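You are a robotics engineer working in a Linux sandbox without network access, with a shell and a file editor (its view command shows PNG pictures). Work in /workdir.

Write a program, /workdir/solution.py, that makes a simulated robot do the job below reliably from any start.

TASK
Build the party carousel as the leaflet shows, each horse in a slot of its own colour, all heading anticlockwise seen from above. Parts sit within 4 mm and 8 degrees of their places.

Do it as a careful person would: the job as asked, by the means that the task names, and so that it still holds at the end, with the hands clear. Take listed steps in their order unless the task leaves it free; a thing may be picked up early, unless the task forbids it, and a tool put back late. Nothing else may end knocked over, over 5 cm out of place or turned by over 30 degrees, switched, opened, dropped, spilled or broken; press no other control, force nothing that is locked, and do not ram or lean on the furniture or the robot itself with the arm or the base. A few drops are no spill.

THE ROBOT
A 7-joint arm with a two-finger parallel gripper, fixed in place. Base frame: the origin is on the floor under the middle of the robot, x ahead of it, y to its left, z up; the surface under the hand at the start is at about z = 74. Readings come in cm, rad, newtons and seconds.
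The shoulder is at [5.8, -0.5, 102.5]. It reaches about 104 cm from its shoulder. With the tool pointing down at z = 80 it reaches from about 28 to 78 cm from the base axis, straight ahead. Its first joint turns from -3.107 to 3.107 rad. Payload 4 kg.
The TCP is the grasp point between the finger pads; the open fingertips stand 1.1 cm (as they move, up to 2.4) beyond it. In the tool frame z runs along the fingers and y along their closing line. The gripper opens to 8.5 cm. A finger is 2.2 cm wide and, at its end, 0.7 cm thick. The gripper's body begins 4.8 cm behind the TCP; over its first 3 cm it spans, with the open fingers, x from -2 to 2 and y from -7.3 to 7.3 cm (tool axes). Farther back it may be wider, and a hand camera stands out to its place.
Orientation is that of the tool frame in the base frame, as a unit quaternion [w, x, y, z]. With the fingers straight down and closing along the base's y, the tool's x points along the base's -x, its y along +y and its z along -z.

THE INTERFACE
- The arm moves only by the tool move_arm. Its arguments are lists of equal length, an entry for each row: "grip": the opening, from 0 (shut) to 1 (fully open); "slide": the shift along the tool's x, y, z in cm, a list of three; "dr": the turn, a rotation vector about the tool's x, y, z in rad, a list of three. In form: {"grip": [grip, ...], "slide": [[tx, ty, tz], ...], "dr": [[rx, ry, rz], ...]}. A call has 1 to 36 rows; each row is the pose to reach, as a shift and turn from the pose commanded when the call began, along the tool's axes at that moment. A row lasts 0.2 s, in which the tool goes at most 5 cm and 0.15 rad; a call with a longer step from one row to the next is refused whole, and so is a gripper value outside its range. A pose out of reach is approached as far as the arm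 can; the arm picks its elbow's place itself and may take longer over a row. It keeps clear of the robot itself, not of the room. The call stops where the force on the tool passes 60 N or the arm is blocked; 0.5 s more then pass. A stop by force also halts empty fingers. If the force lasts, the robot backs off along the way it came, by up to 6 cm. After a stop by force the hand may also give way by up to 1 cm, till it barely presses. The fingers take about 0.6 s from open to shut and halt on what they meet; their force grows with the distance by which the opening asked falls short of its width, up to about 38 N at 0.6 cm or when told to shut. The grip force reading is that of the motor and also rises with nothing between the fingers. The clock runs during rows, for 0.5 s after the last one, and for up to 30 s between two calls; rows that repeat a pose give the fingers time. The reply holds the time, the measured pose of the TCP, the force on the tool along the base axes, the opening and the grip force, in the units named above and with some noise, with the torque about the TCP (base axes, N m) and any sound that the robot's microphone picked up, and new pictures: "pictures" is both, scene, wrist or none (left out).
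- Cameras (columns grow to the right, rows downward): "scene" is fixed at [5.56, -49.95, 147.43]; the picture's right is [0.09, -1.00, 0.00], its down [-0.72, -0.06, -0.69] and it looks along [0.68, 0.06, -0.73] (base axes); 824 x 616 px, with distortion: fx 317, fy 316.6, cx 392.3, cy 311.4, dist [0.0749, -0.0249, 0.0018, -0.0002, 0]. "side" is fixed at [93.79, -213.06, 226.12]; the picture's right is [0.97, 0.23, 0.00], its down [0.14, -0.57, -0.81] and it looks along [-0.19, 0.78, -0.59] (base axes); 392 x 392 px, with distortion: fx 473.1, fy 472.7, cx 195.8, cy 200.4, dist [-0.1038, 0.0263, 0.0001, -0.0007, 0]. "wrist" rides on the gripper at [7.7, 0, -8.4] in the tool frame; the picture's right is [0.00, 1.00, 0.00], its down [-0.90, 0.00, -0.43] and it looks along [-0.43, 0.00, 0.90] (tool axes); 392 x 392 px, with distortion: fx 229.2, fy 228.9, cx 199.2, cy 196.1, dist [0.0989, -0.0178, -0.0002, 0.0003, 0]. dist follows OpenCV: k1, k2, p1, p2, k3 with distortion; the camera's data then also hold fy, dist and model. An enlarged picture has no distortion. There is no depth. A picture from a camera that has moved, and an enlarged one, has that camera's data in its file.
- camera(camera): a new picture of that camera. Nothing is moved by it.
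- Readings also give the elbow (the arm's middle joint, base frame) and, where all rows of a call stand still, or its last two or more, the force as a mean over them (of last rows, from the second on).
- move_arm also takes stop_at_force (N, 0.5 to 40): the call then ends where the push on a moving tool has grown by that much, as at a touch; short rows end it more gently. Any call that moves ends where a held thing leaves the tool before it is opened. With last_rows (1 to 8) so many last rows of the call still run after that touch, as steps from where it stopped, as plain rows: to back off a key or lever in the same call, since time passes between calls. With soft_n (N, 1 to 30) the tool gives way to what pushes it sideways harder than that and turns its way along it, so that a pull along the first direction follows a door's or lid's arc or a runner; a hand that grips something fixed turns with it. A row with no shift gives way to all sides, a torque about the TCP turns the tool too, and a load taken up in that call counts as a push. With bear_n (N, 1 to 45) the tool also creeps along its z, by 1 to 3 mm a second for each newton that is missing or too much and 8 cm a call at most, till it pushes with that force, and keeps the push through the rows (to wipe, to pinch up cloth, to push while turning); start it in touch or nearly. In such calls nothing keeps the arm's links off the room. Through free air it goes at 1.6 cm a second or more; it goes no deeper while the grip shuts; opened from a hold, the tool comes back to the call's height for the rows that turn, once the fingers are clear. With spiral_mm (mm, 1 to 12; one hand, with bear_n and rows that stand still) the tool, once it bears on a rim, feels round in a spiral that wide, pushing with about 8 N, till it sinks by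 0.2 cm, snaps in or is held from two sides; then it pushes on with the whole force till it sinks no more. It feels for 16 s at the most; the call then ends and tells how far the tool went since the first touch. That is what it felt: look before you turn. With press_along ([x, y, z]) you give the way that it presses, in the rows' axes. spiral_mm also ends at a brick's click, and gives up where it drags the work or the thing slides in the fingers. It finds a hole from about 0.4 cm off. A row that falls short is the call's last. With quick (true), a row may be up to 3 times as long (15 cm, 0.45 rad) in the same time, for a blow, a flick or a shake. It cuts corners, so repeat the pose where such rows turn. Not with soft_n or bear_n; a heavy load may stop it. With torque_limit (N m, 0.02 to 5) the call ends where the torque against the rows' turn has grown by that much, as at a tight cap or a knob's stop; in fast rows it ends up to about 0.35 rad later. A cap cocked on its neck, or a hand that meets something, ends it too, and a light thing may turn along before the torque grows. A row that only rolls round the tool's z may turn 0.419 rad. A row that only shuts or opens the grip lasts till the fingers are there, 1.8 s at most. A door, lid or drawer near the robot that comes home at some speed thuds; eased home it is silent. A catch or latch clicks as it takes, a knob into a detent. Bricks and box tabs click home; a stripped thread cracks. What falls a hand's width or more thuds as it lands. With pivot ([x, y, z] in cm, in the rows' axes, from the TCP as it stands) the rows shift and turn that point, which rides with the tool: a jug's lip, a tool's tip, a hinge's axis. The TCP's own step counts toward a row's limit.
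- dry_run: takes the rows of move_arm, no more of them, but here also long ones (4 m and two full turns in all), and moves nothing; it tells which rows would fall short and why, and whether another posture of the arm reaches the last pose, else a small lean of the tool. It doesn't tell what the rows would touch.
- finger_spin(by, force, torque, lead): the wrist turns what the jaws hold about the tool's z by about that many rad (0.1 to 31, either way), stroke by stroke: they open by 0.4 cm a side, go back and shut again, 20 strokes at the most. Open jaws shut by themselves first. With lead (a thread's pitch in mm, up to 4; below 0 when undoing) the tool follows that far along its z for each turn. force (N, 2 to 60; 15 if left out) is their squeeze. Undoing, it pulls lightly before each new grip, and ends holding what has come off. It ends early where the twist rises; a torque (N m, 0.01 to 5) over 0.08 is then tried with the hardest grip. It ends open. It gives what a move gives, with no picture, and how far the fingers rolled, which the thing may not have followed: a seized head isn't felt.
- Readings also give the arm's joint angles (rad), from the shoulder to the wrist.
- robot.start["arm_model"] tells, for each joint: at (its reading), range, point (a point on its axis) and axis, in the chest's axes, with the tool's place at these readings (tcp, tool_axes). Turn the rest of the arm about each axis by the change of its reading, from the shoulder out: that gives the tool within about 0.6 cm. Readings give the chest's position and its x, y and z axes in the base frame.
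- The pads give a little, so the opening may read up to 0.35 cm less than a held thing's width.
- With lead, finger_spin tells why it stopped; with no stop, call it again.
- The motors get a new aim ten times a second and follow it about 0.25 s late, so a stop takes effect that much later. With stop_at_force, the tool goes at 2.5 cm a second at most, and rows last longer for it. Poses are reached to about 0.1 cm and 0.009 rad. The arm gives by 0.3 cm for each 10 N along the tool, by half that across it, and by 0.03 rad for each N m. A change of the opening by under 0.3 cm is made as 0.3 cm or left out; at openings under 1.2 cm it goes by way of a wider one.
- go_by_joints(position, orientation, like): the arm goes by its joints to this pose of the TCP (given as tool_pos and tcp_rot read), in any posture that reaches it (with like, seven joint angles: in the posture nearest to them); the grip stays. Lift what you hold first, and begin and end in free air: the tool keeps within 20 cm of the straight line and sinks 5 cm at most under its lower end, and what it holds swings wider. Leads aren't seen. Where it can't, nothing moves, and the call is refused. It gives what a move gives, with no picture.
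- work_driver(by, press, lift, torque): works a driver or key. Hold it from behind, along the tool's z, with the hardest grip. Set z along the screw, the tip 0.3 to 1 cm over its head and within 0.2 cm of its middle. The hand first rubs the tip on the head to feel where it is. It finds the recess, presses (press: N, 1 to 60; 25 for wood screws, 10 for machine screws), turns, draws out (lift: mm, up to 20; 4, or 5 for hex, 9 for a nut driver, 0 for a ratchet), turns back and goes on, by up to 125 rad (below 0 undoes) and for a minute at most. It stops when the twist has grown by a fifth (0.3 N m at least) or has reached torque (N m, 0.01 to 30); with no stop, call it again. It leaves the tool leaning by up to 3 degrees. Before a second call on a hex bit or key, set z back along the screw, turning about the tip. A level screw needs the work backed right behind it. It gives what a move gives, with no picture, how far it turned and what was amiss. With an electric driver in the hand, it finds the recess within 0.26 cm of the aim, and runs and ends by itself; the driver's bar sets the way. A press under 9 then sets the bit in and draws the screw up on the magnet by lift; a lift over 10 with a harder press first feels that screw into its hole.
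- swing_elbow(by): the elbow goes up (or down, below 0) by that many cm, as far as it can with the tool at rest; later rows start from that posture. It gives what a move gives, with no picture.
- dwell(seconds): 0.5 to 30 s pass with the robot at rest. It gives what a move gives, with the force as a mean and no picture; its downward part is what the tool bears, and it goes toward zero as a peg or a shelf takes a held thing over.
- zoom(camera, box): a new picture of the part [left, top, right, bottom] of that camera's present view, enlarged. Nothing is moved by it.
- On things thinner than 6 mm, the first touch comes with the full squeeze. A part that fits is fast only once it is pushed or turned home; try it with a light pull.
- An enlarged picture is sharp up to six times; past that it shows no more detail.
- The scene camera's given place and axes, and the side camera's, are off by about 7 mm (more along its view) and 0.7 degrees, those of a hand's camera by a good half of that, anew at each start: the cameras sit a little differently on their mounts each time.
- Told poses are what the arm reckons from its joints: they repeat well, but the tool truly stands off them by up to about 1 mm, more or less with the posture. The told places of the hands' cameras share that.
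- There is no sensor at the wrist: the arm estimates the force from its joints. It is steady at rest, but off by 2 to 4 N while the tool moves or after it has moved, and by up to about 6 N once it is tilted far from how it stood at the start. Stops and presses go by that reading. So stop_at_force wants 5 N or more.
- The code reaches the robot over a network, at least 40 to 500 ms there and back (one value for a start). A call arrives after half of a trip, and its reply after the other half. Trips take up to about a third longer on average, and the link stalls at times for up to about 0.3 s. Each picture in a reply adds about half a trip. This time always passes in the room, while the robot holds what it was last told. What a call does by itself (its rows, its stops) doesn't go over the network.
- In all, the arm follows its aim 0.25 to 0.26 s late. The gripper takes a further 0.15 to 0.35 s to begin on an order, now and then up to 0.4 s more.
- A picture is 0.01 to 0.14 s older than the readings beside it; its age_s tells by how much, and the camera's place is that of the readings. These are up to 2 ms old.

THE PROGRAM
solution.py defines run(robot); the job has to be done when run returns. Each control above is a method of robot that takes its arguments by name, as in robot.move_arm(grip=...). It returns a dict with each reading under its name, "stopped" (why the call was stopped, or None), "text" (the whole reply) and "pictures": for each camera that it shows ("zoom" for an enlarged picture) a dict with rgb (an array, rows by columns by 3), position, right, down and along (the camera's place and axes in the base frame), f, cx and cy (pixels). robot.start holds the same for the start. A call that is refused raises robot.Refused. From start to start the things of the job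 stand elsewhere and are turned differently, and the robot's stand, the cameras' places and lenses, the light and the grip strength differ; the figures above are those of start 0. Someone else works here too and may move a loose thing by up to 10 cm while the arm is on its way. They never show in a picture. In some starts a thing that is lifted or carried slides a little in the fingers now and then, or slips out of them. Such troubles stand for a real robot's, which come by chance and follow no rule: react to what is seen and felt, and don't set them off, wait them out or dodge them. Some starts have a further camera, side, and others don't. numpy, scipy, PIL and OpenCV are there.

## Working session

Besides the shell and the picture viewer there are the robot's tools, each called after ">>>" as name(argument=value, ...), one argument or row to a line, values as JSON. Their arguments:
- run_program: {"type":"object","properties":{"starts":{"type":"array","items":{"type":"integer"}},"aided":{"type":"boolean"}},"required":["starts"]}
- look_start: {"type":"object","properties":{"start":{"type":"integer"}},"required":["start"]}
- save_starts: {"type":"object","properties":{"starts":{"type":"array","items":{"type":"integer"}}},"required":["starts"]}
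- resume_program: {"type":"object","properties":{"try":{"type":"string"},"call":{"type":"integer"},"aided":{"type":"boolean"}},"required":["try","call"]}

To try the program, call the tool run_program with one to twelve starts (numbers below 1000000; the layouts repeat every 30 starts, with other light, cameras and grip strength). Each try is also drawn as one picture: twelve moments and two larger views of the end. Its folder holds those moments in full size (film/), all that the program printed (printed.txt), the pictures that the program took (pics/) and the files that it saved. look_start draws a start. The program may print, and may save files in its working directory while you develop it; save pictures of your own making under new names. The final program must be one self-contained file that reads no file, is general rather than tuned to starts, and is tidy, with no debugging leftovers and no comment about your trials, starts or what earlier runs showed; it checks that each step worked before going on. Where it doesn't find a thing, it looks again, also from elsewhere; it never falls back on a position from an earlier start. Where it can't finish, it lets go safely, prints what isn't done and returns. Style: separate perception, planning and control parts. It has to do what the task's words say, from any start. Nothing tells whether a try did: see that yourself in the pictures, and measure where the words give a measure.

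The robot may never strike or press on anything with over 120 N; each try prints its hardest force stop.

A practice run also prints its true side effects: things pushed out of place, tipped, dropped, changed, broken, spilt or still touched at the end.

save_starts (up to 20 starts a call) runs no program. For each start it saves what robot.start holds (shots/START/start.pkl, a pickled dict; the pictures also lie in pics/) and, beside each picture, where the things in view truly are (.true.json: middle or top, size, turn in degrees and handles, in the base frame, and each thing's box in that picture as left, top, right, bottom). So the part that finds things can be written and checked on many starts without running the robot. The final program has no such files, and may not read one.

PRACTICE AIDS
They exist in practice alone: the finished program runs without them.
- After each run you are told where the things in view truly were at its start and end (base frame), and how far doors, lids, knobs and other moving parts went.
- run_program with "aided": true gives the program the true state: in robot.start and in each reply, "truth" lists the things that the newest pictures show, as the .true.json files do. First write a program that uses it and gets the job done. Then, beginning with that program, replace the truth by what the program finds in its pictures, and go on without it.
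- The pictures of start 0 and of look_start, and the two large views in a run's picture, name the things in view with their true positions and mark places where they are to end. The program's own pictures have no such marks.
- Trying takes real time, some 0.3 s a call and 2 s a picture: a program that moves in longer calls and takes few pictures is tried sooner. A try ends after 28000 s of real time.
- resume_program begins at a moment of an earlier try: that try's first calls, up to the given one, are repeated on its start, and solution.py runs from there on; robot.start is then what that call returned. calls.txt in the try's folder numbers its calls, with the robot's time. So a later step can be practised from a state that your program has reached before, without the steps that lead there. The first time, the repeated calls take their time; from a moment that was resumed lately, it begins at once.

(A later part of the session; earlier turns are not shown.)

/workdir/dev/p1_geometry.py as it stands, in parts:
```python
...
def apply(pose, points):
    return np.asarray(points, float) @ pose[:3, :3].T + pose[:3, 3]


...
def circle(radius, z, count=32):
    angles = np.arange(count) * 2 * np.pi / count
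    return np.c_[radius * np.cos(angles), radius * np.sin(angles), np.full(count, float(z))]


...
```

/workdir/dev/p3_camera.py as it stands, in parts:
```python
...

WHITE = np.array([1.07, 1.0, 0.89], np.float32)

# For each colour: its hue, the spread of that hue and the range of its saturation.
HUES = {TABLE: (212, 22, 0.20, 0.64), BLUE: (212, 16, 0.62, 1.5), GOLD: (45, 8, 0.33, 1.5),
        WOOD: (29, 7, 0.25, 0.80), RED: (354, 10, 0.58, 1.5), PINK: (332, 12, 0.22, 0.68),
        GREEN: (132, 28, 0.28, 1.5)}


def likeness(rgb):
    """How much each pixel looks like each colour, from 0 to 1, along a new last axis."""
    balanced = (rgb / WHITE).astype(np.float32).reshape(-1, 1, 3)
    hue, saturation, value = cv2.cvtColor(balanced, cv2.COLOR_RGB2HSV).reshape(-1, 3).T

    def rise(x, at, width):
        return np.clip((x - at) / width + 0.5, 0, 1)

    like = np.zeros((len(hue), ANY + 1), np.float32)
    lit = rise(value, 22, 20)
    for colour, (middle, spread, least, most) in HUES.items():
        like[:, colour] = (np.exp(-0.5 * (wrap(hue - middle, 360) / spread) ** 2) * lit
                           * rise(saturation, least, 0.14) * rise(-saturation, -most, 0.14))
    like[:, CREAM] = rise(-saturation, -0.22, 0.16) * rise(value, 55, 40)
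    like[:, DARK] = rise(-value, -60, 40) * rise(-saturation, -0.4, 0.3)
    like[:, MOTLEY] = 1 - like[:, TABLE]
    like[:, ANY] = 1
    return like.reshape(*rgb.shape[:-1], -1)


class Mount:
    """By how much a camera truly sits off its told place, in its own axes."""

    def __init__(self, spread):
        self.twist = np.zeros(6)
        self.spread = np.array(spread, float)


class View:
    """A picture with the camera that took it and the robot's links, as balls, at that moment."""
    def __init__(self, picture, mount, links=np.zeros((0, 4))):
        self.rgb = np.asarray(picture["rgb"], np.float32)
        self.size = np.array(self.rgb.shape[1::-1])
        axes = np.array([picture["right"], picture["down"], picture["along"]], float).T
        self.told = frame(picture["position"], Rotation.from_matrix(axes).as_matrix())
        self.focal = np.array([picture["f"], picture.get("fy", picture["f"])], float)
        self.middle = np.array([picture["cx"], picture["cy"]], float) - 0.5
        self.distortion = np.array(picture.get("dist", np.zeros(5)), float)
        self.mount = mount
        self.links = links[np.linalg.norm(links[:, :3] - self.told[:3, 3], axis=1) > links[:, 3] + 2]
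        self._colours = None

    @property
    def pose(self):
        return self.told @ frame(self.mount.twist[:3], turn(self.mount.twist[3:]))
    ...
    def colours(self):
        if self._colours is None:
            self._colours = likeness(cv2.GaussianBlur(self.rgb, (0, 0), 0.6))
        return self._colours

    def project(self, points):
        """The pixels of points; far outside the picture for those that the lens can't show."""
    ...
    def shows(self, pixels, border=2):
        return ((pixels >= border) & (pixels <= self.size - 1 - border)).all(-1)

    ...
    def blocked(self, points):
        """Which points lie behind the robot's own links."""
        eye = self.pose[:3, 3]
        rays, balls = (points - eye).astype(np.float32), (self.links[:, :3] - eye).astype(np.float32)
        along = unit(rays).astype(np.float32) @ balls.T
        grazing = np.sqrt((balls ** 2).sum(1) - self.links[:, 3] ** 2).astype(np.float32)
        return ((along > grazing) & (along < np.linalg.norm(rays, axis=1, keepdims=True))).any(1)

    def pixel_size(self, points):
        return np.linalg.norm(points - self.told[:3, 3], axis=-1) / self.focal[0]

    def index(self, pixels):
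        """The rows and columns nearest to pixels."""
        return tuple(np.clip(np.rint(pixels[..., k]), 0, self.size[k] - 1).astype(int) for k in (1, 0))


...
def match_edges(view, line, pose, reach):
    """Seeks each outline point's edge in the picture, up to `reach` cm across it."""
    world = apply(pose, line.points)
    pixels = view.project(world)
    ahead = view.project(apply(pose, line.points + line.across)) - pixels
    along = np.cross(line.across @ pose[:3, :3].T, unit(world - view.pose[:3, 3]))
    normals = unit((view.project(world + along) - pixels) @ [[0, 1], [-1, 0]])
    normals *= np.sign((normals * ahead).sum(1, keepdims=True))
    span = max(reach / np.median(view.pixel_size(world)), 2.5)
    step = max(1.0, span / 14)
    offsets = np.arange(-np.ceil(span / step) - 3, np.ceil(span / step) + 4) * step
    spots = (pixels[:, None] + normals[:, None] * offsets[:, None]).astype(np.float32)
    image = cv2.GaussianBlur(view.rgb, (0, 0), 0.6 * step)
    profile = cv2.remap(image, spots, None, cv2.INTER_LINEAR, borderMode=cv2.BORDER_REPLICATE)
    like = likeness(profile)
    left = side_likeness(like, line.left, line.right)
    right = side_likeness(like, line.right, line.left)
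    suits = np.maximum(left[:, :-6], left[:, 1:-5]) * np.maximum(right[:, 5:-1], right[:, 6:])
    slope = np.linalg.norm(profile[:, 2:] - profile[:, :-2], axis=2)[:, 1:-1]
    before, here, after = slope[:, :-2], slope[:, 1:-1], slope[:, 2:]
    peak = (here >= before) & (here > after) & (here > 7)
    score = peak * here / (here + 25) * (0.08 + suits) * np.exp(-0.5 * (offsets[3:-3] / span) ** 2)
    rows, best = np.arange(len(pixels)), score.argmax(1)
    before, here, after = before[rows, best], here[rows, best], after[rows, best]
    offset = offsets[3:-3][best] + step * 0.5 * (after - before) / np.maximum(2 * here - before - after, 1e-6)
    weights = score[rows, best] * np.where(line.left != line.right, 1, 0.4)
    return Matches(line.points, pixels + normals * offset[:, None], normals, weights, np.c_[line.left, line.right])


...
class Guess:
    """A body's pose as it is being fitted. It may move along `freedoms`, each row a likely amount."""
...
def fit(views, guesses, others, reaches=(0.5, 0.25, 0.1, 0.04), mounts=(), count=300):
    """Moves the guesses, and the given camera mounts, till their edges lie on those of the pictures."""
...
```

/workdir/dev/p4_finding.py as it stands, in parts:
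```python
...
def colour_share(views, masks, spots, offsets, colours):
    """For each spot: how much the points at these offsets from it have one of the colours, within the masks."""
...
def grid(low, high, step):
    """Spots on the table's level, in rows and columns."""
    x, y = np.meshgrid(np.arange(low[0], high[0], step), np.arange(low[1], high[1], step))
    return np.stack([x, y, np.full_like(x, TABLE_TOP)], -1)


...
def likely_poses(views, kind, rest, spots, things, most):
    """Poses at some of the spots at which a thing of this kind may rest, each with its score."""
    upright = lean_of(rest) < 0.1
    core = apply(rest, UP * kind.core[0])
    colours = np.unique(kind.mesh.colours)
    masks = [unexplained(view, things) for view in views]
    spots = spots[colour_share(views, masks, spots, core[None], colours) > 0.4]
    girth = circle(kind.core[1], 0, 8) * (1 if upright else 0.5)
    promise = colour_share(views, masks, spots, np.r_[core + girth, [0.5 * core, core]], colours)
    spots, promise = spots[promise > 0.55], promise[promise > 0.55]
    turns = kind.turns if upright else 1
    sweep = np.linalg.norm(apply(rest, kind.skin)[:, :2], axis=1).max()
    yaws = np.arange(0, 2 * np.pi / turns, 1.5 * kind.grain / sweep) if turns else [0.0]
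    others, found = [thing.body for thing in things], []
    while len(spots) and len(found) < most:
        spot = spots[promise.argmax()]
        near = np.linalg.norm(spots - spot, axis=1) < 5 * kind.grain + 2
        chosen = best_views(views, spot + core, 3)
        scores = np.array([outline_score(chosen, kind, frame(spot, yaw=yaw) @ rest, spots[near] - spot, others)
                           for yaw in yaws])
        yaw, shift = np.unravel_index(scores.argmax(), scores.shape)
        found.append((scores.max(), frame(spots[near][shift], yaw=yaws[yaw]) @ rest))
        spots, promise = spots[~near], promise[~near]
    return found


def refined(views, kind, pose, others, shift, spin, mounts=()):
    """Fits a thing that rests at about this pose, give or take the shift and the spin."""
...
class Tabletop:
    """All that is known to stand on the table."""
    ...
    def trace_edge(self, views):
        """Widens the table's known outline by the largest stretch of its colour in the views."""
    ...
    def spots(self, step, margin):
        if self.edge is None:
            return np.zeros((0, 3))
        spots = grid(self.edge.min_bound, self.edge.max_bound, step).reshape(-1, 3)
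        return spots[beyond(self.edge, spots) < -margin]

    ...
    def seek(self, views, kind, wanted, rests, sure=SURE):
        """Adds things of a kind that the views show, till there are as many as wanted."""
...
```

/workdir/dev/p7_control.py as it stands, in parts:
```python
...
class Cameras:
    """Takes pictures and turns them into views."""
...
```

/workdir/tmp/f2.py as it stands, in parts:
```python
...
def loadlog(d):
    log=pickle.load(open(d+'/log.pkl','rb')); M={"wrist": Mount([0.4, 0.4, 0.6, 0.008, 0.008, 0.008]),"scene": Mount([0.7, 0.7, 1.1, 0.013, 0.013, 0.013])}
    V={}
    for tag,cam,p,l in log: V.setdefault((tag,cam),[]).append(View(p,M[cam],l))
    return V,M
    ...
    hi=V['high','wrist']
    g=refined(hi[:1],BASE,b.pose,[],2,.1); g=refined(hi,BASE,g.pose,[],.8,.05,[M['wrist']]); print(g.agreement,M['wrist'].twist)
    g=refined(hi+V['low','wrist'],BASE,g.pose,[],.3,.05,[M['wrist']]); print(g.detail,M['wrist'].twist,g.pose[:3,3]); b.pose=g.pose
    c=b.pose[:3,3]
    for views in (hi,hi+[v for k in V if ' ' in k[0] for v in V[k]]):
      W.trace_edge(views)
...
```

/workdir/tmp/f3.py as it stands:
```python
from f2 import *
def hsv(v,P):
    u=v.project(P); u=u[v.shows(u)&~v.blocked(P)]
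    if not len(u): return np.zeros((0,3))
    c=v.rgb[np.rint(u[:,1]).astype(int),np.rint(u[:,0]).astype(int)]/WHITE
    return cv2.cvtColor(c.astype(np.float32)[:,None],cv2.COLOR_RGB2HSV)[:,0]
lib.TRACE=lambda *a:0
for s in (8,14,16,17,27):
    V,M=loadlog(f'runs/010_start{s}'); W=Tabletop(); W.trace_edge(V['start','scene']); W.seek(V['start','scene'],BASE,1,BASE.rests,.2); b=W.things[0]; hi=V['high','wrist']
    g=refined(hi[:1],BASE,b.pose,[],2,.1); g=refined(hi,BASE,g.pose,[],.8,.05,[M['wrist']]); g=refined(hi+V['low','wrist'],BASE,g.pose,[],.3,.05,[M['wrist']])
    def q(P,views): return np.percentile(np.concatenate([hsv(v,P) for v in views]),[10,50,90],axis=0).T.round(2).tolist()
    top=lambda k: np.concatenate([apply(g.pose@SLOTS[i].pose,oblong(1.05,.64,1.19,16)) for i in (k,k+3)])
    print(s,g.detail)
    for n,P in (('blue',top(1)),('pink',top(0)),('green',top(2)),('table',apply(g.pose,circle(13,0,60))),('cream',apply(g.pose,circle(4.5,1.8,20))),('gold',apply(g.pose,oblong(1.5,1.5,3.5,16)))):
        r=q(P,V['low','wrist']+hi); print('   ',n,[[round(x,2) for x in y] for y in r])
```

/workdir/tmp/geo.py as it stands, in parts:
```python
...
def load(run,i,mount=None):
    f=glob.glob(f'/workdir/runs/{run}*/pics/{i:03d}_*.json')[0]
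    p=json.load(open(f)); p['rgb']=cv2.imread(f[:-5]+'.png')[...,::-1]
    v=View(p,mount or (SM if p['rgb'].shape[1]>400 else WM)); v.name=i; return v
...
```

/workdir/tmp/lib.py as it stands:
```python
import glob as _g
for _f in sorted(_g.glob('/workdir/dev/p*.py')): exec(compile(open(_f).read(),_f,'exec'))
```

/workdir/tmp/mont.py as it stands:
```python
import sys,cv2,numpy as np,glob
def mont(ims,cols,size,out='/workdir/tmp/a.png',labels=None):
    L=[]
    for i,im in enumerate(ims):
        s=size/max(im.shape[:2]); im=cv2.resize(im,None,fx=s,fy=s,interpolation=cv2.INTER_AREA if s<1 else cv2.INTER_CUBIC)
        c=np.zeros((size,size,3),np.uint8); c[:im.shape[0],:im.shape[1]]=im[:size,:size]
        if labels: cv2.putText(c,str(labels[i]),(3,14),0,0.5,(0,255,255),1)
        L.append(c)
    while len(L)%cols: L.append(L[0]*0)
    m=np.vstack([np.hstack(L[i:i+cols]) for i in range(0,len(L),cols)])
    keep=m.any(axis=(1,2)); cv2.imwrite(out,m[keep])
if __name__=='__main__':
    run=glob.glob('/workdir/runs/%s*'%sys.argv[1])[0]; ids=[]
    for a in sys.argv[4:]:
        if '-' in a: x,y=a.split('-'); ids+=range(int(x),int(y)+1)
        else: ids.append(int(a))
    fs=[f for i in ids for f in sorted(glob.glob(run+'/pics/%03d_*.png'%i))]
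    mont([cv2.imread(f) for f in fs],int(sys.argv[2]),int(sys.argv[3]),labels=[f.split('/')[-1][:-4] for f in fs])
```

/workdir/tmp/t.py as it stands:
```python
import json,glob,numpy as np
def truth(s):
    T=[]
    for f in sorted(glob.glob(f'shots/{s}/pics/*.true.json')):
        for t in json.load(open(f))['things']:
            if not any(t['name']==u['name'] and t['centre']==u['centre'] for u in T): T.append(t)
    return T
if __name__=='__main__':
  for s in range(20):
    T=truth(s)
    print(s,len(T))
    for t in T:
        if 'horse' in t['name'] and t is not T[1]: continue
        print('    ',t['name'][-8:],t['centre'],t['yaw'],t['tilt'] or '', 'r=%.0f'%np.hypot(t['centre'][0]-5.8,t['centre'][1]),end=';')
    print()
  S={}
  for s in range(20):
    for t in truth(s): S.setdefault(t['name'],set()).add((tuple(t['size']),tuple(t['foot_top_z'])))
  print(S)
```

View /workdir/start0/pics/000_scene.png

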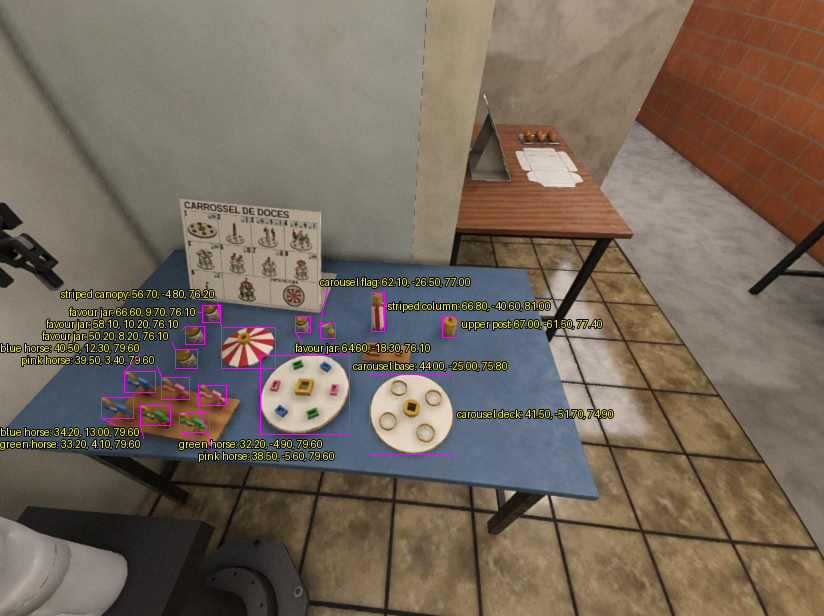

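```bash
cd /workdir; cat tmp/geo.py; cd tmp; timeout 500 python3 f2.py runs/010_start8 runs/010_start14 2>&1 | cut -c1-400 | tail -60
```

```text
import sys,json,glob,pickle
sys.path.insert(0,'/workdir/tmp')
from lib import *
from mont import mont
WM=Mount([.4,.4,.6,.008,.008,.008]); SM=Mount([.7,.7,1.1,.013,.013,.013])
def load(run,i,mount=None):
    f=glob.glob(f'/workdir/runs/{run}*/pics/{i:03d}_*.json')[0]
    p=json.load(open(f)); p['rgb']=cv2.imread(f[:-5]+'.png')[...,::-1]
    v=View(p,mount or (SM if p['rgb'].shape[1]>400 else WM)); v.name=i; return v
TAB=(Mesh(block(150,150,70,74,TABLE)),np.eye(4))
def draw(view,bodies,others=(),k=2):
    im=cv2.resize(view.rgb[...,::-1].clip(0,255).astype(np.uint8),None,fx=k,fy=k,interpolation=cv2.INTER_CUBIC)
    for m,T in bodies:
        L=outline(view,m,T,[b for b in list(bodies)+list(others) if b[1] is not T],900)
        for u in view.project(apply(T,L.points)): cv2.circle(im,tuple(np.rint(((u+.5)*k-.5)*16).astype(int)),14,(0,255,0),-1,cv2.LINE_AA,4)
    return im
def rectify(view,T,xr,yr,res=100,plane='xz',off=0):
    a,b=np.meshgrid(np.arange(xr[0],xr[1],1/res),np.arange(yr[1],yr[0],-1/res))
    P=np.stack([a,0*a+off,b] if plane=='xz' else [a,b,0*a+off],-1)
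    im=cv2.remap(view.rgb,view.project(apply(T,P)).astype(np.float32),None,cv2.INTER_CUBIC)[...,::-1].clip(0,255).astype(np.uint8).copy()
    for x in np.arange(np.ceil(xr[0]),xr[1]): cv2.line(im,(int((x-xr[0])*res),0),(int((x-xr[0])*res),9999),(255,255,255),1); cv2.putText(im,'%g'%x,(int((x-xr[0])*res)+2,30),0,.5,(0,255,255))
    for y in np.arange(np.ceil(yr[0]),yr[1]): cv2.line(im,(0,int((yr[1]-y)*res)),(9999,int((yr[1]-y)*res)),(255,255,255),1); cv2.putText(im,'%g'%y,(2,int((yr[1]-y)*res)-2),0,.5,(0,255,255))
    return im
def geofit(build,D,free,views,guesses,mounts=(),reaches=(.5,.3,.2,.1,.05,.04,.03),others=(TAB,),count=900):
    """joint fit of dims and poses; guesses share the mesh"""
    D=dict(D)
    for reach in reaches:
        mesh=build(**D)
        for g in guesses: g.mesh=mesh
        pairs=fit(views,guesses,list(others),reaches=(reach,),mounts=mounts,count=count)
        E=mesh.edges; d=E[:,1]-E[:,0]
        dE={k:(build(**{**D,k:D[k]+1e-3}).edges-E)/1e-3 for k in free}
        unk=[(g.amounts,np.ones(len(g.amounts))) for g in guesses]+[(m.twist,m.spread) for m in mounts]
        rows=[]
        for v,g,M,size,mv in pairs:
            t=np.clip(((M.points[:,None]-E[None,:,0])*d).sum(2)/(d*d).sum(1),0,1)
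            dist=np.linalg.norm(E[None,:,0]+t[...,None]*d-M.points[:,None],axis=2); i=dist.argmin(1); t=t[np.arange(len(i)),i][:,None]
            e=misfit(v,M,g.pose); J=[]
            for k in free:
                dp=dE[k][i,0]*(1-t)+dE[k][i,1]*t
                J.append((misfit(v,M._replace(points=M.points+dp*1e-3),g.pose)-e)*1e3*0.3)
            for vals,sc in unk:
                for j in range(len(vals)):
                    vals[j]+=1e-3*sc[j]; J.append((misfit(v,M,g.pose)-e)*1e3); vals[j]-=1e-3*sc[j]
            rows.append((e,np.array(J).T,M.weights/(1+(0.02/size)**2),size))
        x=np.zeros(rows[0][1].shape[1]); x0=np.concatenate([np.zeros(len(free))]+[v/s for v,s in unk])
        for share in (.8,.6,.4,.3,.25):
            N=np.eye(len(x)); b=-x0.copy()
            for e,J,w,size in rows:
                w=w/(1+((e+J@x)/max(.7,share*reach/size))**2)**2; N+=J.T@(J*w[:,None]); b-=J.T@(e*w)
            x=np.linalg.solve(N,b)
        for j,k in enumerate(free): D[k]+=x[j]*0.3
        j=len(free)
        for vals,sc in unk: vals+=x[j:j+len(vals)]*sc; j+=len(vals)
    sd=np.sqrt(np.diag(np.linalg.inv(N)))*0.3
    print(', '.join(f'{k}={D[k]:.3f}({sd[j]*1000:.0f})' for j,k in enumerate(free)))
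    for g in guesses: g.mesh=build(**D); print(' pose',g.pose[:3,3].round(3),round(np.degrees(yaw_of(g.pose)),2),'lean',round(np.degrees(lean_of(g.pose)),2),'agree',round(g.agreement,2))
    for m in mounts: print(' mount',m.twist.round(4))
    print(' med px',[round(float(np.median(np.abs(e[w>0.05]))),2) for e,J,w,s in rows if (w>0.05).any()])
    return D
== 8
base [(0.02, [88.6, 14.6], 208), (0.01, [89.2, 17.9], 208)]
Traceback (most recent call last):
  File "/workdir/tmp/f2.py", line 22, in <module>
    W.trace_edge(V['start','scene']); W.seek(V['start','scene'],BASE,1,BASE.rests,.2); b=W.things[0]
                                                                                         ~~~~~~~~^^^
IndexError: list index out of range
```

```bash
cd /workdir/tmp; cat > f4.py <<'E'
from geo import *
from t import truth
import os
os.chdir('/workdir'); np.set_printoptions(precision=2,suppress=True)
def samp(v,P):
    u=v.project(P); u=u[v.shows(u)]
    return v.rgb[np.rint(u[:,1]).astype(int),np.rint(u[:,0]).astype(int)]
for s in list(range(31))+[46,47,48,77]:
    st=pickle.load(open(f'shots/{s}/start.pkl','rb')); T={t['name']:t for t in truth(s)}
    v=View(st['pictures']['scene'],Mount([.7]*6))
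    c=np.array(T['carousel deck']['centre']); c[2]=74.5
    cr=np.median(samp(v,c+circle(8.7,0,40)),0); tb=np.median(samp(v,c+circle(12,-.5,60)),0)
    print(s,'cream',cr,cr/cr[1],'table',tb,tb/tb[1],'ratio',tb/cr/(tb/cr)[1], round(float((tb/cr)[1]),2))
E
python3 f4.py
```

```text
0 cream [223.  209.5 191. ] [1.06 1.   0.91] table [ 86.  104.  124.5] [0.83 1.   1.2 ] ratio [0.78 1.   1.31] 0.5
1 cream [218.5 202.5 181. ] [1.08 1.   0.89] table [ 93.5 113.5 136.5] [0.82 1.   1.2 ] ratio [0.76 1.   1.35] 0.56
2 cream [255.  249.5 221.5] [1.02 1.   0.89] table [117. 133. 148.] [0.88 1.   1.11] ratio [0.86 1.   1.25] 0.53
3 cream [204.5 181.  151. ] [1.13 1.   0.83] table [ 82.  94. 108.] [0.87 1.   1.15] ratio [0.77 1.   1.38] 0.52
4 cream [252.  238.  218.5] [1.06 1.   0.92] table [130.  148.  171.5] [0.88 1.   1.16] ratio [0.83 1.   1.26] 0.62
5 cream [213.  193.5 172. ] [1.1  1.   0.89] table [ 96.  109.5 126. ] [0.88 1.   1.15] ratio [0.8  1.   1.29] 0.57
6 cream [254.  253.5 245.5] [1.   1.   0.97] table [115.  136.  170.5] [0.85 1.   1.25] ratio [0.84 1.   1.29] 0.54
7 cream [232.5 212.5 193.5] [1.09 1.   0.91] table [147.5 161.  181. ] [0.92 1.   1.12] ratio [0.84 1.   1.23] 0.76
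8 cream [221.5 210.  195. ] [1.05 1.   0.93] table [100.5 118.  139.5] [0.85 1.   1.18] ratio [0.81 1.   1.27] 0.56
9 cream [253.5 252.  221.5] [1.01 1.   0.88] table [110.  137.  160.5] [0.8  1.   1.17] ratio [0.8  1.   1.33] 0.54
10 cream [250.  233.  202.5] [1.07 1.   0.87] table [121. 132. 146.] [0.92 1.   1.11] ratio [0.85 1.   1.27] 0.57
11 cream [235. 207. 185.] [1.14 1.   0.89] table [100.5 106.5 121. ] [0.94 1.   1.14] ratio [0.83 1.   1.27] 0.51
12 cream [239.5 222.5 199.5] [1.08 1.   0.9 ] table [114. 128. 144.] [0.89 1.   1.12] ratio [0.83 1.   1.25] 0.58
13 cream [230.  221.5 199. ] [1.04 1.   0.9 ] table [ 98. 114. 128.] [0.86 1.   1.12] ratio [0.83 1.   1.25] 0.51
14 cream [255.  254.5 233. ] [1.   1.   0.92] table [149. 150. 160.] [0.99 1.   1.07] ratio [0.99 1.   1.17] 0.59
15 cream [209.  201.5 172.5] [1.04 1.   0.86] table [117.5 141.  162. ] [0.83 1.   1.15] ratio [0.8  1.   1.34] 0.7
16 cream [199.  178.5 159. ] [1.11 1.   0.89] table [109.5 116.  130.5] [0.94 1.   1.12] ratio [0.85 1.   1.26] 0.65
17 cream [255.  244.5 211. ] [1.04 1.   0.86] table [112.5 128.  140.5] [0.88 1.   1.1 ] ratio [0.84 1.   1.27] 0.52
18 cream [240.5 222.  200. ] [1.08 1.   0.9 ] table [119.  126.5 138.5] [0.94 1.   1.09] ratio [0.87 1.   1.22] 0.57
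19 cream [255.  245.  224.5] [1.04 1.   0.92] table [102. 124. 150.] [0.82 1.   1.21] ratio [0.79 1.   1.32] 0.51
20 cream [244.5 233.  208. ] [1.05 1.   0.89] table [113. 127. 141.] [0.89 1.   1.11] ratio [0.85 1.   1.24] 0.55
21 cream [235.5 224.  198.5] [1.05 1.   0.89] table [108.5 121.  133. ] [0.9 1.  1.1] ratio [0.85 1.   1.24] 0.54
22 cream [253.  244.  221.5] [1.04 1.   0.91] table [117. 129. 145.] [0.91 1.   1.12] ratio [0.87 1.   1.24] 0.53
23 cream [210.  191.  162.5] [1.1  1.   0.85] table [ 79.5  98.  116. ] [0.81 1.   1.18] ratio [0.74 1.   1.39] 0.51
24 cream [217.  206.  181.5] [1.05 1.   0.88] table [ 99. 117. 131.] [0.85 1.   1.12] ratio [0.8  1.   1.27] 0.57
25 cream [255. 255. 241.] [1.   1.   0.95] table [143.  154.5 165. ] [0.93 1.   1.07] ratio [0.93 1.   1.13] 0.61
26 cream [138. 126. 102.] [1.1  1.   0.81] table [73.5 85.  91.5] [0.86 1.   1.08] ratio [0.79 1.   1.33] 0.67
27 cream [194.5 173.  145.5] [1.12 1.   0.84] table [ 91. 101. 114.] [0.9  1.   1.13] ratio [0.8  1.   1.34] 0.58
28 cream [227.  213.  195.5] [1.07 1.   0.92] table [ 89.  107.  133.5] [0.83 1.   1.25] ratio [0.78 1.   1.36] 0.5
29 cream [226.5 205.  173.5] [1.1  1.   0.85] table [ 92.5 106.  115. ] [0.87 1.   1.08] ratio [0.79 1.   1.28] 0.52
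30 cream [207. 200. 188.] [1.03 1.   0.94] table [ 84.  102.  125.5] [0.82 1.   1.23] ratio [0.8  1.   1.31] 0.51
46 cream [197.  187.  164.5] [1.05 1.   0.88] table [ 95.5 115.  132. ] [0.83 1.   1.15] ratio [0.79 1.   1.3 ] 0.61
47 cream [240.5 216.  180. ] [1.11 1.   0.83] table [ 97.  114.5 126.5] [0.85 1.   1.1 ] ratio [0.76 1.   1.33] 0.53
48 cream [255. 245. 210.] [1.04 1.   0.86] table [123.  132.  139.5] [0.93 1.   1.06] ratio [0.9  1.   1.23] 0.54
77 cream [234.5 218.  191.5] [1.08 1.   0.88] table [ 85. 103. 123.] [0.83 1.   1.19] ratio [0.77 1.   1.36] 0.47
```

```bash
cd /workdir/tmp; cat > f5.py <<'E'
from f2 import *
V,M=loadlog('runs/010_start8'); W=Tabletop(); v=V['start','scene'][0]
W.trace_edge([v]); print(W.edge.min_bound,W.edge.max_bound,[t['centre'] for t in truth(8) if 'base' in t['name']])
im=v.rgb[...,::-1].astype(np.uint8).copy(); P=W.edge.points[W.edge.vertices]; P=np.concatenate([np.linspace(a,b,20) for a,b in zip(P,np.roll(P,-1,0))])
cv2.polylines(im,[v.project(np.c_[P,np.full(len(P),74)]).astype(np.int32)],True,(0,255,0),1)
for b in v.links:
    u=v.project(b[:3]); cv2.circle(im,tuple(u.astype(int)),int(b[3]/v.pixel_size(b[:3])),(255,0,255),1)
cv2.imwrite('tmp/a.png',im)
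print([(round(s,2),p[:3,3]) for s,p in likely_poses([v],BASE,np.eye(4),W.spots(.7,1.5),[],8)])
E
python3 f5.py
```

```text
[ 37. -64.] [109.  65.] [[51.7, -3.9, 75.8]]
[(np.float64(0.15), array([104.9,   6. ,  74. ])), (np.float64(0.13), array([97.2, 10.2, 74. ])), (np.float64(0.06), array([104.9,  12.3,  74. ])), (np.float64(0.26), array([88.1, 14.4, 74. ])), (np.float64(0.13), array([95.8, 18.6, 74. ])), (np.float64(0.07), array([105.6,  19.3,  74. ])), (np.float64(0.25), array([88.8, 17.9, 74. ])), (np.float64(0.09), array([97.2, 20.7, 74. ]))]
```

View /workdir/tmp/a.png

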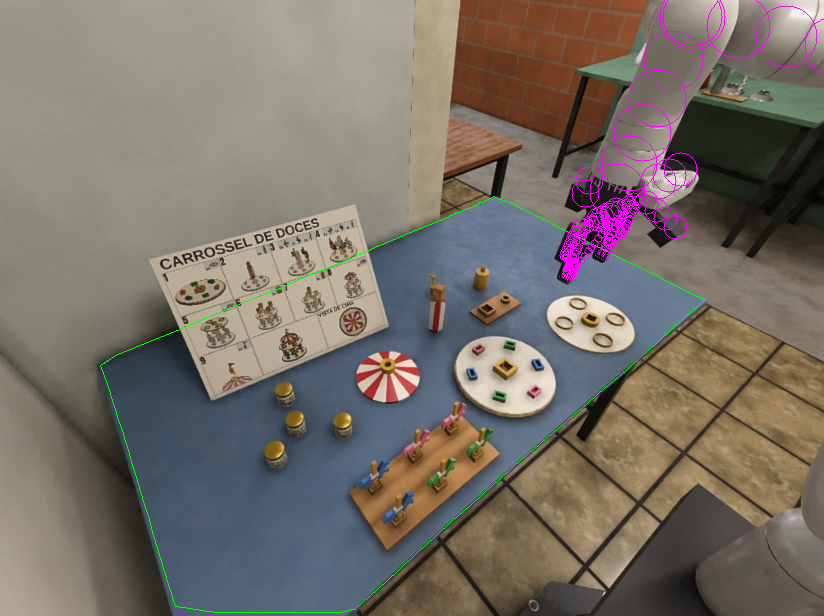

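```bash
cd /workdir; python3 - <<'E'
import re
p='dev/p4_finding.py'; s=open(p).read()
s=s.replace("""    turns = kind.turns if upright else 1
    sweep = np.linalg.norm(apply(rest, kind.skin)[:, :2], axis=1).max()
""","""    sweep = np.linalg.norm(apply(rest, kind.skin)[:, :2], axis=1).max()
    promise += 0.5 * colour_share(views, masks, spots, circle(sweep + 1.5, 0, 12), [TABLE])
    turns = kind.turns if upright else 1
""")
open(p,'w').write(s)
E
cd tmp; python3 f3.py
```

```text
8 {1: (1686, 0.67), 2: (215, 0.75), 5: (229, 0.45), 6: (199, 0.63), 7: (219, 0.25)}
    blue [[214.91, 217.21, 219.45], [0.41, 0.53, 0.66], [177.53, 200.0, 220.22]]
    pink [[329.24, 334.77, 337.96], [0.25, 0.34, 0.43], [195.61, 216.36, 231.78]]
    green [[123.07, 127.14, 129.32], [0.23, 0.36, 0.47], [137.3, 160.0, 177.0]]
    table [[217.03, 218.05, 219.57], [0.33, 0.37, 0.4], [135.96, 152.81, 166.29]]
    cream [[221.58, 263.01, 315.74], [0.02, 0.02, 0.04], [215.79, 231.46, 243.82]]
    gold [[41.2, 42.07, 43.81], [0.48, 0.59, 0.7], [200.93, 211.21, 222.43]]Traceback (most recent call last):
  File "/workdir/tmp/f3.py", line 9, in <module>
    V,M=loadlog(f'runs/010_start{s}'); W=Tabletop(); W.trace_edge(V['start','scene']); W.seek(V['start','scene'],BASE,1,BASE.rests,.2); b=W.things[0]; hi=V['high','wrist']
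                                                                                                                                          ~~~~~~~~^^^
IndexError: list index out of range
```

```bash
cd /workdir; python3 - <<'E'
p='dev/p3_camera.py'; s=open(p).read()
s=s.replace("""HUES = {TABLE: (212, 22, 0.20, 0.64), BLUE: (212, 16, 0.62, 1.5), GOLD: (45, 8, 0.33, 1.5),
        WOOD: (29, 7, 0.25, 0.80), RED: (354, 10, 0.58, 1.5), PINK: (332, 12, 0.22, 0.68),
        GREEN: (132, 28, 0.28, 1.5)}""","""HUES = {TABLE: (216, 24, 0.18, 0.60), BLUE: (215, 16, 0.44, 1.5), GOLD: (44, 8, 0.30, 1.5),
        WOOD: (29, 7, 0.25, 0.80), RED: (354, 10, 0.50, 1.5), PINK: (332, 12, 0.19, 0.66),
        GREEN: (130, 28, 0.20, 1.5)}""")
open(p,'w').write(s)
p='dev/p4_finding.py'; s=open(p).read()
s=s.replace("""        if self.edge is None:
            return np.zeros((0, 3))
        spots = grid(""","""        if self.edge is None:
            spots = grid((-10, -80), (80, 80), step).reshape(-1, 3)
            return spots[np.abs(np.linalg.norm(spots[:, :2], axis=1) - 52) < 28]
        spots = grid(""")
open(p,'w').write(s)
E
cd tmp; sed -i "s/W.trace_edge(V\['start','scene'\]); //" f2.py f3.py; python3 f3.py; cat > f1.py <<'E'
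from f2 import *
res=[]
lib.TRACE=lambda k,g: print([round(float(x.agreement),2) for x in g],end=' ')
for s in list(range(31))+[46,47,48,77]:
    st=pickle.load(open(f'shots/{s}/start.pkl','rb')); T={t['name']:t for t in truth(s)}
    class R: start=st
    a=Arm(R); C=Cameras(R,a); W=Tabletop(); t0=time.time()
    W.seek([C.first['scene']],BASE,1,BASE.rests,.2)
    print(s,[np.linalg.norm(x.middle-T['carousel base']['centre']).round(1) for x in W.things],round(time.time()-t0,1))
E
python3 f1.py
```

```text
8 {1: (1685, 0.72), 2: (216, 0.75), 5: (229, 0.46), 6: (199, 0.69), 7: (218, 0.6)}
    blue [[214.94, 217.23, 219.45], [0.4, 0.53, 0.66], [177.53, 200.0, 220.22]]
    pink [[329.24, 334.84, 337.96], [0.25, 0.34, 0.43], [195.61, 215.89, 231.78]]
    green [[123.07, 127.23, 129.29], [0.24, 0.36, 0.47], [137.3, 160.0, 177.0]]
    table [[217.02, 218.04, 219.57], [0.33, 0.37, 0.4], [135.96, 152.81, 166.29]]
    cream [[221.74, 262.72, 315.74], [0.02, 0.02, 0.04], [215.89, 231.46, 243.82]]
    gold [[41.2, 42.07, 43.81], [0.48, 0.59, 0.7], [200.93, 211.21, 222.43]]
14 {1: (1692, 0.73), 2: (210, 0.83), 5: (213, 0.52), 6: (217, 0.64), 7: (224, 0.59)}
    blue [[213.68, 214.85, 216.26], [0.44, 0.55, 0.67], [194.38, 220.22, 241.57]]
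    pink [[307.74, 326.79, 333.01], [0.17, 0.29, 0.38], [200.0, 213.08, 228.04]]
    green [[128.61, 132.39, 139.48], [0.28, 0.38, 0.52], [151.0, 180.0, 207.7]]
    table [[213.41, 215.17, 216.82], [0.36, 0.39, 0.43], [144.94, 169.66, 191.01]]
    cream [[192.63, 203.89, 210.85], [0.05, 0.12, 0.17], [216.85, 259.55, 276.52]]
    gold [[45.95, 48.98, 53.65], [0.36, 0.57, 0.68], [195.33, 219.63, 230.84]]
16 {1: (1669, 0.76), 2: (226, 0.77), 5: (209, 0.6), 6: (208, 0.71), 7: (210, 0.62)}
    blue [[215.62, 217.23, 218.64], [0.45, 0.55, 0.67], [170.79, 194.38, 227.75]]
    pink [[326.25, 333.62, 336.3], [0.27, 0.36, 0.43], [188.79, 215.42, 235.51]]
    green [[126.94, 130.46, 135.18], [0.27, 0.37, 0.51], [134.3, 157.5, 190.7]]
    table [[217.28, 218.24, 219.23], [0.36, 0.4, 0.43], [130.34, 150.56, 175.28]]
    cream [[204.19, 233.96, 294.01], [0.02, 0.03, 0.12], [209.31, 237.08, 269.66]]
    gold [[41.21, 42.05, 43.11], [0.44, 0.6, 0.71], [182.24, 218.22, 237.38]]
17 {1: (1702, 0.71), 2: (216, 0.73), 5: (209, 0.57), 6: (217, 0.64), 7: (234, 0.59)}
    blue [[212.43, 213.98, 215.38], [0.4, 0.53, 0.65], [173.03, 203.37, 224.72]]
    pink [[333.99, 340.84, 344.44], [0.25, 0.34, 0.43], [199.35, 225.23, 236.45]]
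    green [[116.88, 121.75, 125.05], [0.26, 0.37, 0.51], [136.0, 172.0, 204.7]]
    table [[37.28, 213.8, 216.08], [0.28, 0.32, 0.55], [106.07, 151.69, 179.78]]
    cream [[47.31, 148.49, 195.79], [0.02, 0.05, 0.09], [211.12, 244.0, 260.79]]
    gold [[43.02, 44.75, 47.65], [0.46, 0.63, 0.75], [188.79, 227.1, 238.32]]
27 {1: (1708, 0.73), 2: (223, 0.73), 5: (216, 0.56), 6: (226, 0.63), 7: (226, 0.54)}
    blue [[215.18, 216.6, 218.9], [0.42, 0.53, 0.66], [133.71, 158.43, 182.81]]
    pink [[340.54, 342.53, 345.22], [0.36, 0.4, 0.48], [175.98, 197.2, 218.69]]
    green [[109.31, 118.89, 122.51], [0.27, 0.37, 0.49], [110.0, 137.0, 156.0]]
    table [[218.57, 220.32, 222.21], [0.28, 0.31, 0.35], [93.26, 116.85, 132.58]]
    cream [[14.55, 19.06, 22.28], [0.08, 0.09, 0.13], [181.21, 207.94, 223.36]]
    gold [[36.92, 38.36, 39.38], [0.51, 0.66, 0.77], [162.71, 192.52, 205.61]]
[0.75, 0.06] 0 [np.float64(0.7)] 0.8
[0.75, 0.09] 1 [np.float64(2.2)] 0.7
[0.66, 0.05] 2 [np.float64(1.1)] 0.6
[0.42, 0.04] 3 [np.float64(1.0)] 0.7
[0.65, 0.09] 4 [np.float64(1.6)] 0.7
[0.69, 0.09] 5 [np.float64(1.3)] 0.6
[0.59, 0.07] 6 [np.float64(1.4)] 0.7
[0.61, 0.06] 7 [np.float64(1.4)] 0.7
[0.76, 0.07] 8 [np.float64(0.9)] 0.6
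[0.66, 0.07, 0.02] 9 [np.float64(2.5)] 0.8
[0.57, 0.08] 10 [np.float64(1.1)] 0.7
[0.62, 0.05] 11 [np.float64(0.7)] 0.6
[0.67, 0.06] 12 [np.float64(1.3)] 0.6
[0.65, 0.05] 13 [np.float64(0.5)] 0.8
[0.62, 0.04] 14 [np.float64(0.8)] 0.7
[0.59, 0.09] 15 [np.float64(1.9)] 0.7
[0.6, 0.05] 16 [np.float64(1.4)] 0.5
[0.76, 0.04] 17 [np.float64(0.7)] 0.7
[0.61, 0.07] 18 [np.float64(1.0)] 0.7
[0.75, 0.07] 19 [np.float64(0.8)] 0.9
[0.71, 0.04] 20 [np.float64(1.0)] 0.5
[0.58, 0.1, 0.02] 21 [np.float64(1.0)] 0.8
[0.61, 0.08] 22 [np.float64(0.5)] 0.4
[0.8, 0.06] 23 [np.float64(1.6)] 0.8
[0.58, 0.13] 24 [np.float64(1.3)] 0.9
[0.07, 0.51] 25 [np.float64(0.8)] 0.9
[0.72, 0.09, 0.03] 26 [np.float64(1.8)] 0.8
[0.65, 0.06] 27 [np.float64(2.0)] 0.8
[0.75, 0.08] 28 [np.float64(1.9)] 0.8
[0.54, 0.06, 0.02] 29 [np.float64(0.7)] 0.7
[0.69, 0.03] 30 [np.float64(0.7)] 0.8
[0.58, 0.07] 46 [np.float64(2.0)] 0.8
[0.87, 0.08] 47 [np.float64(1.5)] 0.8
[0.68, 0.09] 48 [np.float64(0.6)] 0.7
[0.75, 0.05] 77 [np.float64(0.5)] 0.8
```

```bash
cd /workdir; python3 - <<'E'
p='dev/p3_camera.py'; s=open(p).read()
s=s.replace("""WHITE = np.array([1.07, 1.0, 0.89], np.float32)

""","")
s=s.replace('''def likeness(rgb):
    """How much each pixel looks like each colour, from 0 to 1, along a new last axis."""
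    balanced = (rgb / WHITE)''','''def likeness(rgb, white):
    """How much each pixel looks like each colour, from 0 to 1, along a new last axis."""
    balanced = (rgb / np.array(white, np.float32))''')
s=s.replace('''    """By how much a camera truly sits off its told place, in its own axes."""

    def __init__(self, spread):
        self.twist = np.zeros(6)
        self.spread = np.array(spread, float)
''','''    """By how much a camera truly sits off its told place, in its own axes, and how it renders cream."""

    def __init__(self, spread):
        self.twist = np.zeros(6)
        self.spread = np.array(spread, float)
        self.white = (1.07, 1.0, 0.89)

    def balance(self, views, points):
        """Takes the camera's colour cast from points that are cream."""
        samples = []
        for view in views:
            pixels = view.project(points)
            samples.append(view.rgb[view.index(pixels[view.shows(pixels) & ~view.blocked(points)])])
        samples = np.concatenate(samples)
        if len(samples) > 20:
            cast = np.median(samples / np.maximum(samples[:, 1:2], 1), axis=0)
            self.white = tuple(np.clip(cast, (0.95, 1, 0.72), (1.25, 1, 1.05)))
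''')
s=s.replace("""        self._colours = None

    @property
    def pose""","""        self._colours = {}

    @property
    def pose""")
s=s.replace("""        if self._colours is None:
            self._colours = likeness(cv2.GaussianBlur(self.rgb, (0, 0), 0.6))
        return self._colours
""","""        white = self.mount.white
        if white not in self._colours:
            self._colours = {white: likeness(cv2.GaussianBlur(self.rgb, (0, 0), 0.6), white)}
        return self._colours[white]
""")
s=s.replace("like = likeness(profile)","like = likeness(profile, view.mount.white)")
s=s.replace("            cast = np.median(samples","            tint = np.median(samples").replace("np.clip(cast, (0.95","np.clip(tint, (0.95")
s=s.replace("like[:, CREAM] = rise(-saturation, -0.22, 0.16)","like[:, CREAM] = rise(-saturation, -0.2, 0.16)")
open(p,'w').write(s)
p='tmp/f2.py'; s=open(p).read()
s=s.replace("g=refined(hi[:1],BASE,b.pose,[],2,.1); g=","g=refined(hi[:1],BASE,b.pose,[],2,.1); M['wrist'].balance(hi,apply(g.pose,circle(4.5,1.8))); g=")
s=s.replace("    c=b.pose[:3,3]\n","""    sc=V['high','scene']; g=Guess(BASE.mesh,b.pose,[]); fit(sc,[g],[],(3,2,1,.5,.3),[M['scene']]); M['scene'].balance(sc,apply(g.pose,circle(4.5,1.8))); print('scene',g.agreement,M['scene'].twist,M['scene'].white,M['wrist'].white); hi=hi+sc
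""")
open(p,'w').write(s)
E
cd tmp; timeout 550 python3 f2.py runs/010_start14 runs/010_start17 2>&1 | cut -c1-330 | tail -70
```

```text
== 14
base [(0.63, [54.9, 10.4], {1: (207, 0.6), 2: (30, 0.77), 5: (22, 0.59), 6: (25, 0.68), 7: (24, 0.5)}), (0.05, [74.1, -11.6], 201)]
0.5755907161224268 [ 0.212 -0.158 -0.912  0.005  0.006  0.002]
{1: (1692, 0.71), 2: (209, 0.77), 5: (213, 0.5), 6: (218, 0.61), 7: (224, 0.56)} [ 0.175 -0.26  -1.149  0.001  0.006  0.004] [54.333 10.712 74.001]
scene 0.4613275936289281 [ 0.546  0.643 -0.74   0.002  0.004  0.003] (np.float64(1.0220482349395752), np.float64(1.0), np.float64(0.8682629466056824)) (np.float64(1.0), np.float64(1.0), np.float64(0.93278968334198))
leaflet [(0.2, [80.0, 35.8], {1: (54, 0.2)}), (0.03, [57.4, 52.5], 105), (0.04, [59.1, 43.9], 236)]
deck [(0.7, [73.9, -12.1], {1: (868, 0.74), 2: (466, 0.66)})]
rack [(0.68, [32.7, 28.2], {3: (403, 0.68)}), (0.43, [38.8, 22.9], {3: (344, 0.43)}), (0.31, [27.3, 32.9], {3: (172, 0.31)})]
pink horse [(0.23, [41.7, 24.8], {1: (35, 0.0), 2: (193, 0.31), 5: (255, 0.39)})]
green horse [(0.29, [37.5, 19.9], {1: (32, 0.0), 2: (195, 0.5), 6: (259, 0.37)})]
pink horse [(0.21, [34.8, 30.6], {1: (32, 0.0), 2: (160, 0.29), 5: (245, 0.34)})]
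green horse [(0.3, [30.6, 25.8], {1: (24, 0.12), 2: (159, 0.36), 6: (256, 0.42)})]
blue horse [(0.24, [27.9, 36.6], {1: (24, 0.17), 2: (87, 0.28), 7: (132, 0.28)})]
blue horse [(0.49, [23.7, 31.8], {1: (22, 0.55), 2: (85, 0.44), 7: (139, 0.5)})]
canopy [(0.65, [50.1, 35.5], {1: (721, 0.74), 2: (89, 0.52), 4: (728, 0.7)})]
holder [(0.73, [78.8, 9.4], {3: (435, 0.73)}), (0.33, [75.5, 12.7], {3: (552, 0.33)}), (0.35, [82.1, 6.1], {3: (402, 0.35)})]
column []
jar [(0.69, [64.5, 29.3], {2: (211, 0.72), 9: (109, 0.65)}), (0.48, [98.4, 2.0], {2: (62, 0.39), 9: (55, 0.56)}), (0.56, [41.4, 46.8], {2: (150, 0.55), 9: (74, 0.57)}), (0.69, [25.6, 52.6], {2: (106, 0.62), 9: (61, 0.75)}), (0.58, [32.3, 61.2], {2: (119, 0.59), 9: (57, 0.58)}), (0.2, [72.0, 19.8], 266)]
post [(0.8, [98.8, 2.0], {2: (68, 0.93), 3: (17, 0.65)}), (0.3, [103.0, 1.9], {2: (27, 0.33), 3: (2, 0.0)})]
flag [(0.68, [71.0, 20.4], {2: (131, 0.68)})]
column []
bas:0.45 hor:MISSING hor:0.62 hor:MISSING hor:MISSING hor:6.12 hor:MISSING col:MISSING dec:0.16 jar:0.33 jar:0.85 jar:0.07 jar:0.85 pos:0.23 can:0.11 fla:0.05
['leaflet'] time 17.353715419769287
leaflet [(0.0, [60.0, 72.0], 0), (0.3, [57.5, 55.0], {1: (169, 0.3)}), (0.0, [74.0, 66.0], 0)]
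pink horse [(0.28, [41.7, 24.6], {1: (68, 0.24), 2: (243, 0.31), 5: (340, 0.29)})]
green horse [(0.4, [37.5, 19.8], {1: (61, 0.3), 2: (231, 0.45), 6: (323, 0.44)})]
pink horse [(0.23, [34.8, 30.5], {1: (71, 0.17), 2: (219, 0.26), 5: (315, 0.27)})]
green horse [(0.34, [30.6, 25.8], {1: (51, 0.25), 2: (212, 0.37), 6: (312, 0.39)})]
blue horse [(0.31, [28.0, 36.4], {1: (53, 0.3), 2: (168, 0.33), 7: (262, 0.29)})]
column []
column []
bas:0.45 hor:MISSING hor:0.62 hor:0.16 hor:MISSING hor:6.12 hor:8.85 col:MISSING dec:0.16 jar:0.33 jar:0.85 jar:0.07 jar:0.85 pos:0.23 can:0.11 fla:0.05
['leaflet'] time 32.78363609313965
== 17
base [(0.76, [42.6, -14.7], {1: (214, 0.79), 2: (20, 0.6), 5: (22, 0.73), 6: (26, 0.96), 7: (27, 0.7)}), (0.04, [37.1, -44.9], 220)]
0.5806628581352976 [ 0.04  -0.079  0.605  0.005 -0.004 -0.002]
{1: (1702, 0.71), 2: (216, 0.7), 5: (209, 0.54), 6: (217, 0.62), 7: (234, 0.58)} [ 0.25   0.032  0.461  0.007 -0.008 -0.004] [ 43.095 -14.516  74.002]
scene 0.7789549886732985 [ 0.047 -0.173  0.093  0.002  0.002  0.   ] (np.float64(1.0935454368591309), np.float64(1.0), np.float64(0.8409147262573242)) (np.float64(1.028282880783081), np.float64(1.0), np.float64(0.8820017576217651))
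leaflet [(0.49, [83.4, 5.0], {1: (246, 0.49)}), (0.52, [87.8, 4.7], {1: (382, 0.52)}), (0.11, [32.5, -54.3], 169)]
deck [(0.88, [39.0, -44.9], {1: (856, 0.88), 2: (424, 0.87)})]
rack [(0.63, [37.6, 11.8], {3: (404, 0.63)}), (0.42, [38.4, 3.2], {3: (328, 0.42)}), (0.34, [36.8, 19.2], {3: (198, 0.34)})]
pink horse [(0.33, [41.6, 3.2], {1: (39, 0.05), 2: (189, 0.47), 5: (250, 0.47)})]
green horse [(0.44, [35.3, 2.6], {1: (38, 0.26), 2: (201, 0.51), 6: (247, 0.54)})]
pink horse [(0.27, [40.7, 12.1], {1: (21, 0.0), 2: (165, 0.37), 5: (234, 0.43)})]
green horse [(0.36, [34.5, 11.5], {1: (17, 0.12), 2: (148, 0.43), 6: (244, 0.5)})]
blue horse [(0.56, [39.9, 21.1], {1: (9, 0.67), 2: (66, 0.56), 7: (105, 0.51)})]
blue horse [(0.4, [33.5, 20.4], {1: (4, 0.5), 2: (76, 0.38), 7: (106, 0.4)})]
canopy [(0.81, [53.1, 5.6], {1: (865, 0.91), 2: (117, 0.66), 4: (887, 0.87)})]
holder [(0.81, [57.4, -33.9], {3: (458, 0.81)}), (0.4, [57.4, -29.4], {3: (458, 0.4)}), (0.36, [57.4, -39.3], {3: (393, 0.36)})]
column []
jar [(0.9, [51.6, 25.9], {2: (59, 0.9), 9: (42, 0.9)}), (0.85, [58.2, 20.8], {2: (61, 0.89), 9: (42, 0.81)}), (0.75, [59.1, 31.7], {2: (23, 0.87), 9: (22, 0.64)}), (0.88, [66.7, 22.9], {2: (38, 0.92), 9: (33, 0.85)}), (0.53, [69.4, -24.5], {2: (150, 0.37), 9: (92, 0.7)}), (0.15, [46.9, 0.6], 359)]
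post [(0.9, [69.5, -24.6], {2: (162, 0.95), 3: (53, 0.85)})]
flag [(0.28, [48.2, -2.7], {2: (149, 0.28)})]
column [(0.88, [54.7, -23.9], {1: (537, 0.88), 3: (310, 0.87), 4: (330, 0.89)}), (0.88, [54.7, -23.9], {1: (545, 0.87), 3: (309, 0.88), 4: (328, 0.9)}), (0.7, [55.9, -12.3], {1: (569, 0.86), 3: (303, 0.31), 4: (317, 0.93)})]
flag [(0.89, [45.8, 1.9], {2: (223, 0.89)}), (0.61, [45.8, 1.8], {2: (226, 0.61)}), (0.35, [46.5, -0.8], {2: (190, 0.35)})]
bas:0.45 hor:MISSING hor:0.08 hor:0.16 hor:MISSING hor:0.11 hor:0.14 col:0.04 dec:0.22 jar:0.18 jar:0.22 jar:0.15 jar:0.10 pos:0.09 can:0.11 fla:0.14
[] time 18.034602165222168
pink horse [(0.35, [41.6, 3.2], {1: (61, 0.25), 2: (240, 0.39), 5: (331, 0.43)})]
pink horse [(0.29, [40.7, 12.1], {1: (47, 0.15), 2: (215, 0.34), 5: (309, 0.37)})]
bas:0.45 hor:8.99 hor:0.08 hor:0.16 hor:0.08 hor:0.11 hor:0.14 col:0.04 dec:0.22 jar:0.18 jar:0.22 jar:0.15 jar:0.10 pos:0.09 can:0.11 fla:0.14
[] time 18.36876630783081
```

```bash
cd /workdir/tmp; timeout 550 python3 f2.py q runs/010_start14 2>&1 | cut -c1-330 | tail -3; cd ..; python3 -c "
import sys; sys.path.insert(0,'tmp')
from t import truth
for t in truth(14): print(t['name'],t['centre'],t['yaw'],t['tilt'])"
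```

```text
['leaflet'] time 14.675049304962158
bas:0.45 hor:MISSING hor:0.62 hor:0.16 hor:MISSING hor:6.12 hor:8.85 col:MISSING dec:0.16 jar:0.33 jar:0.85 jar:0.07 jar:0.85 pos:0.23 can:0.11 fla:0.05
['leaflet'] time 27.837730407714844
carousel base [54.3, 10.7, 75.8] 142.0 0
pink horse [34.9, 30.3, 79.6] -41.0 0
blue horse [23.9, 31.3, 79.6] -41.0 0
green horse [37.6, 19.6, 79.6] -41.0 0
pink horse [41.8, 24.5, 79.6] -41.0 0
blue horse [28.1, 36.2, 79.6] -41.0 0
green horse [30.8, 25.5, 79.6] -41.0 0
striped column [77.5, 28.1, 81.0] -80.0 0
carousel deck [74.1, -12.1, 74.9] -177.0 0
favour jar [41.2, 46.5, 76.1] -73.0 0
favour jar [25.6, 51.7, 76.1] -10.0 0
favour jar [64.5, 29.4, 76.1] -180.0 0
favour jar [32.2, 60.4, 76.1] -37.0 0
upper post [98.9, 2.2, 77.4] -166.0 0
striped canopy [50.0, 35.5, 76.2] -42.0 0
carousel flag [71.8, 20.7, 77.0] 18.0 0
```

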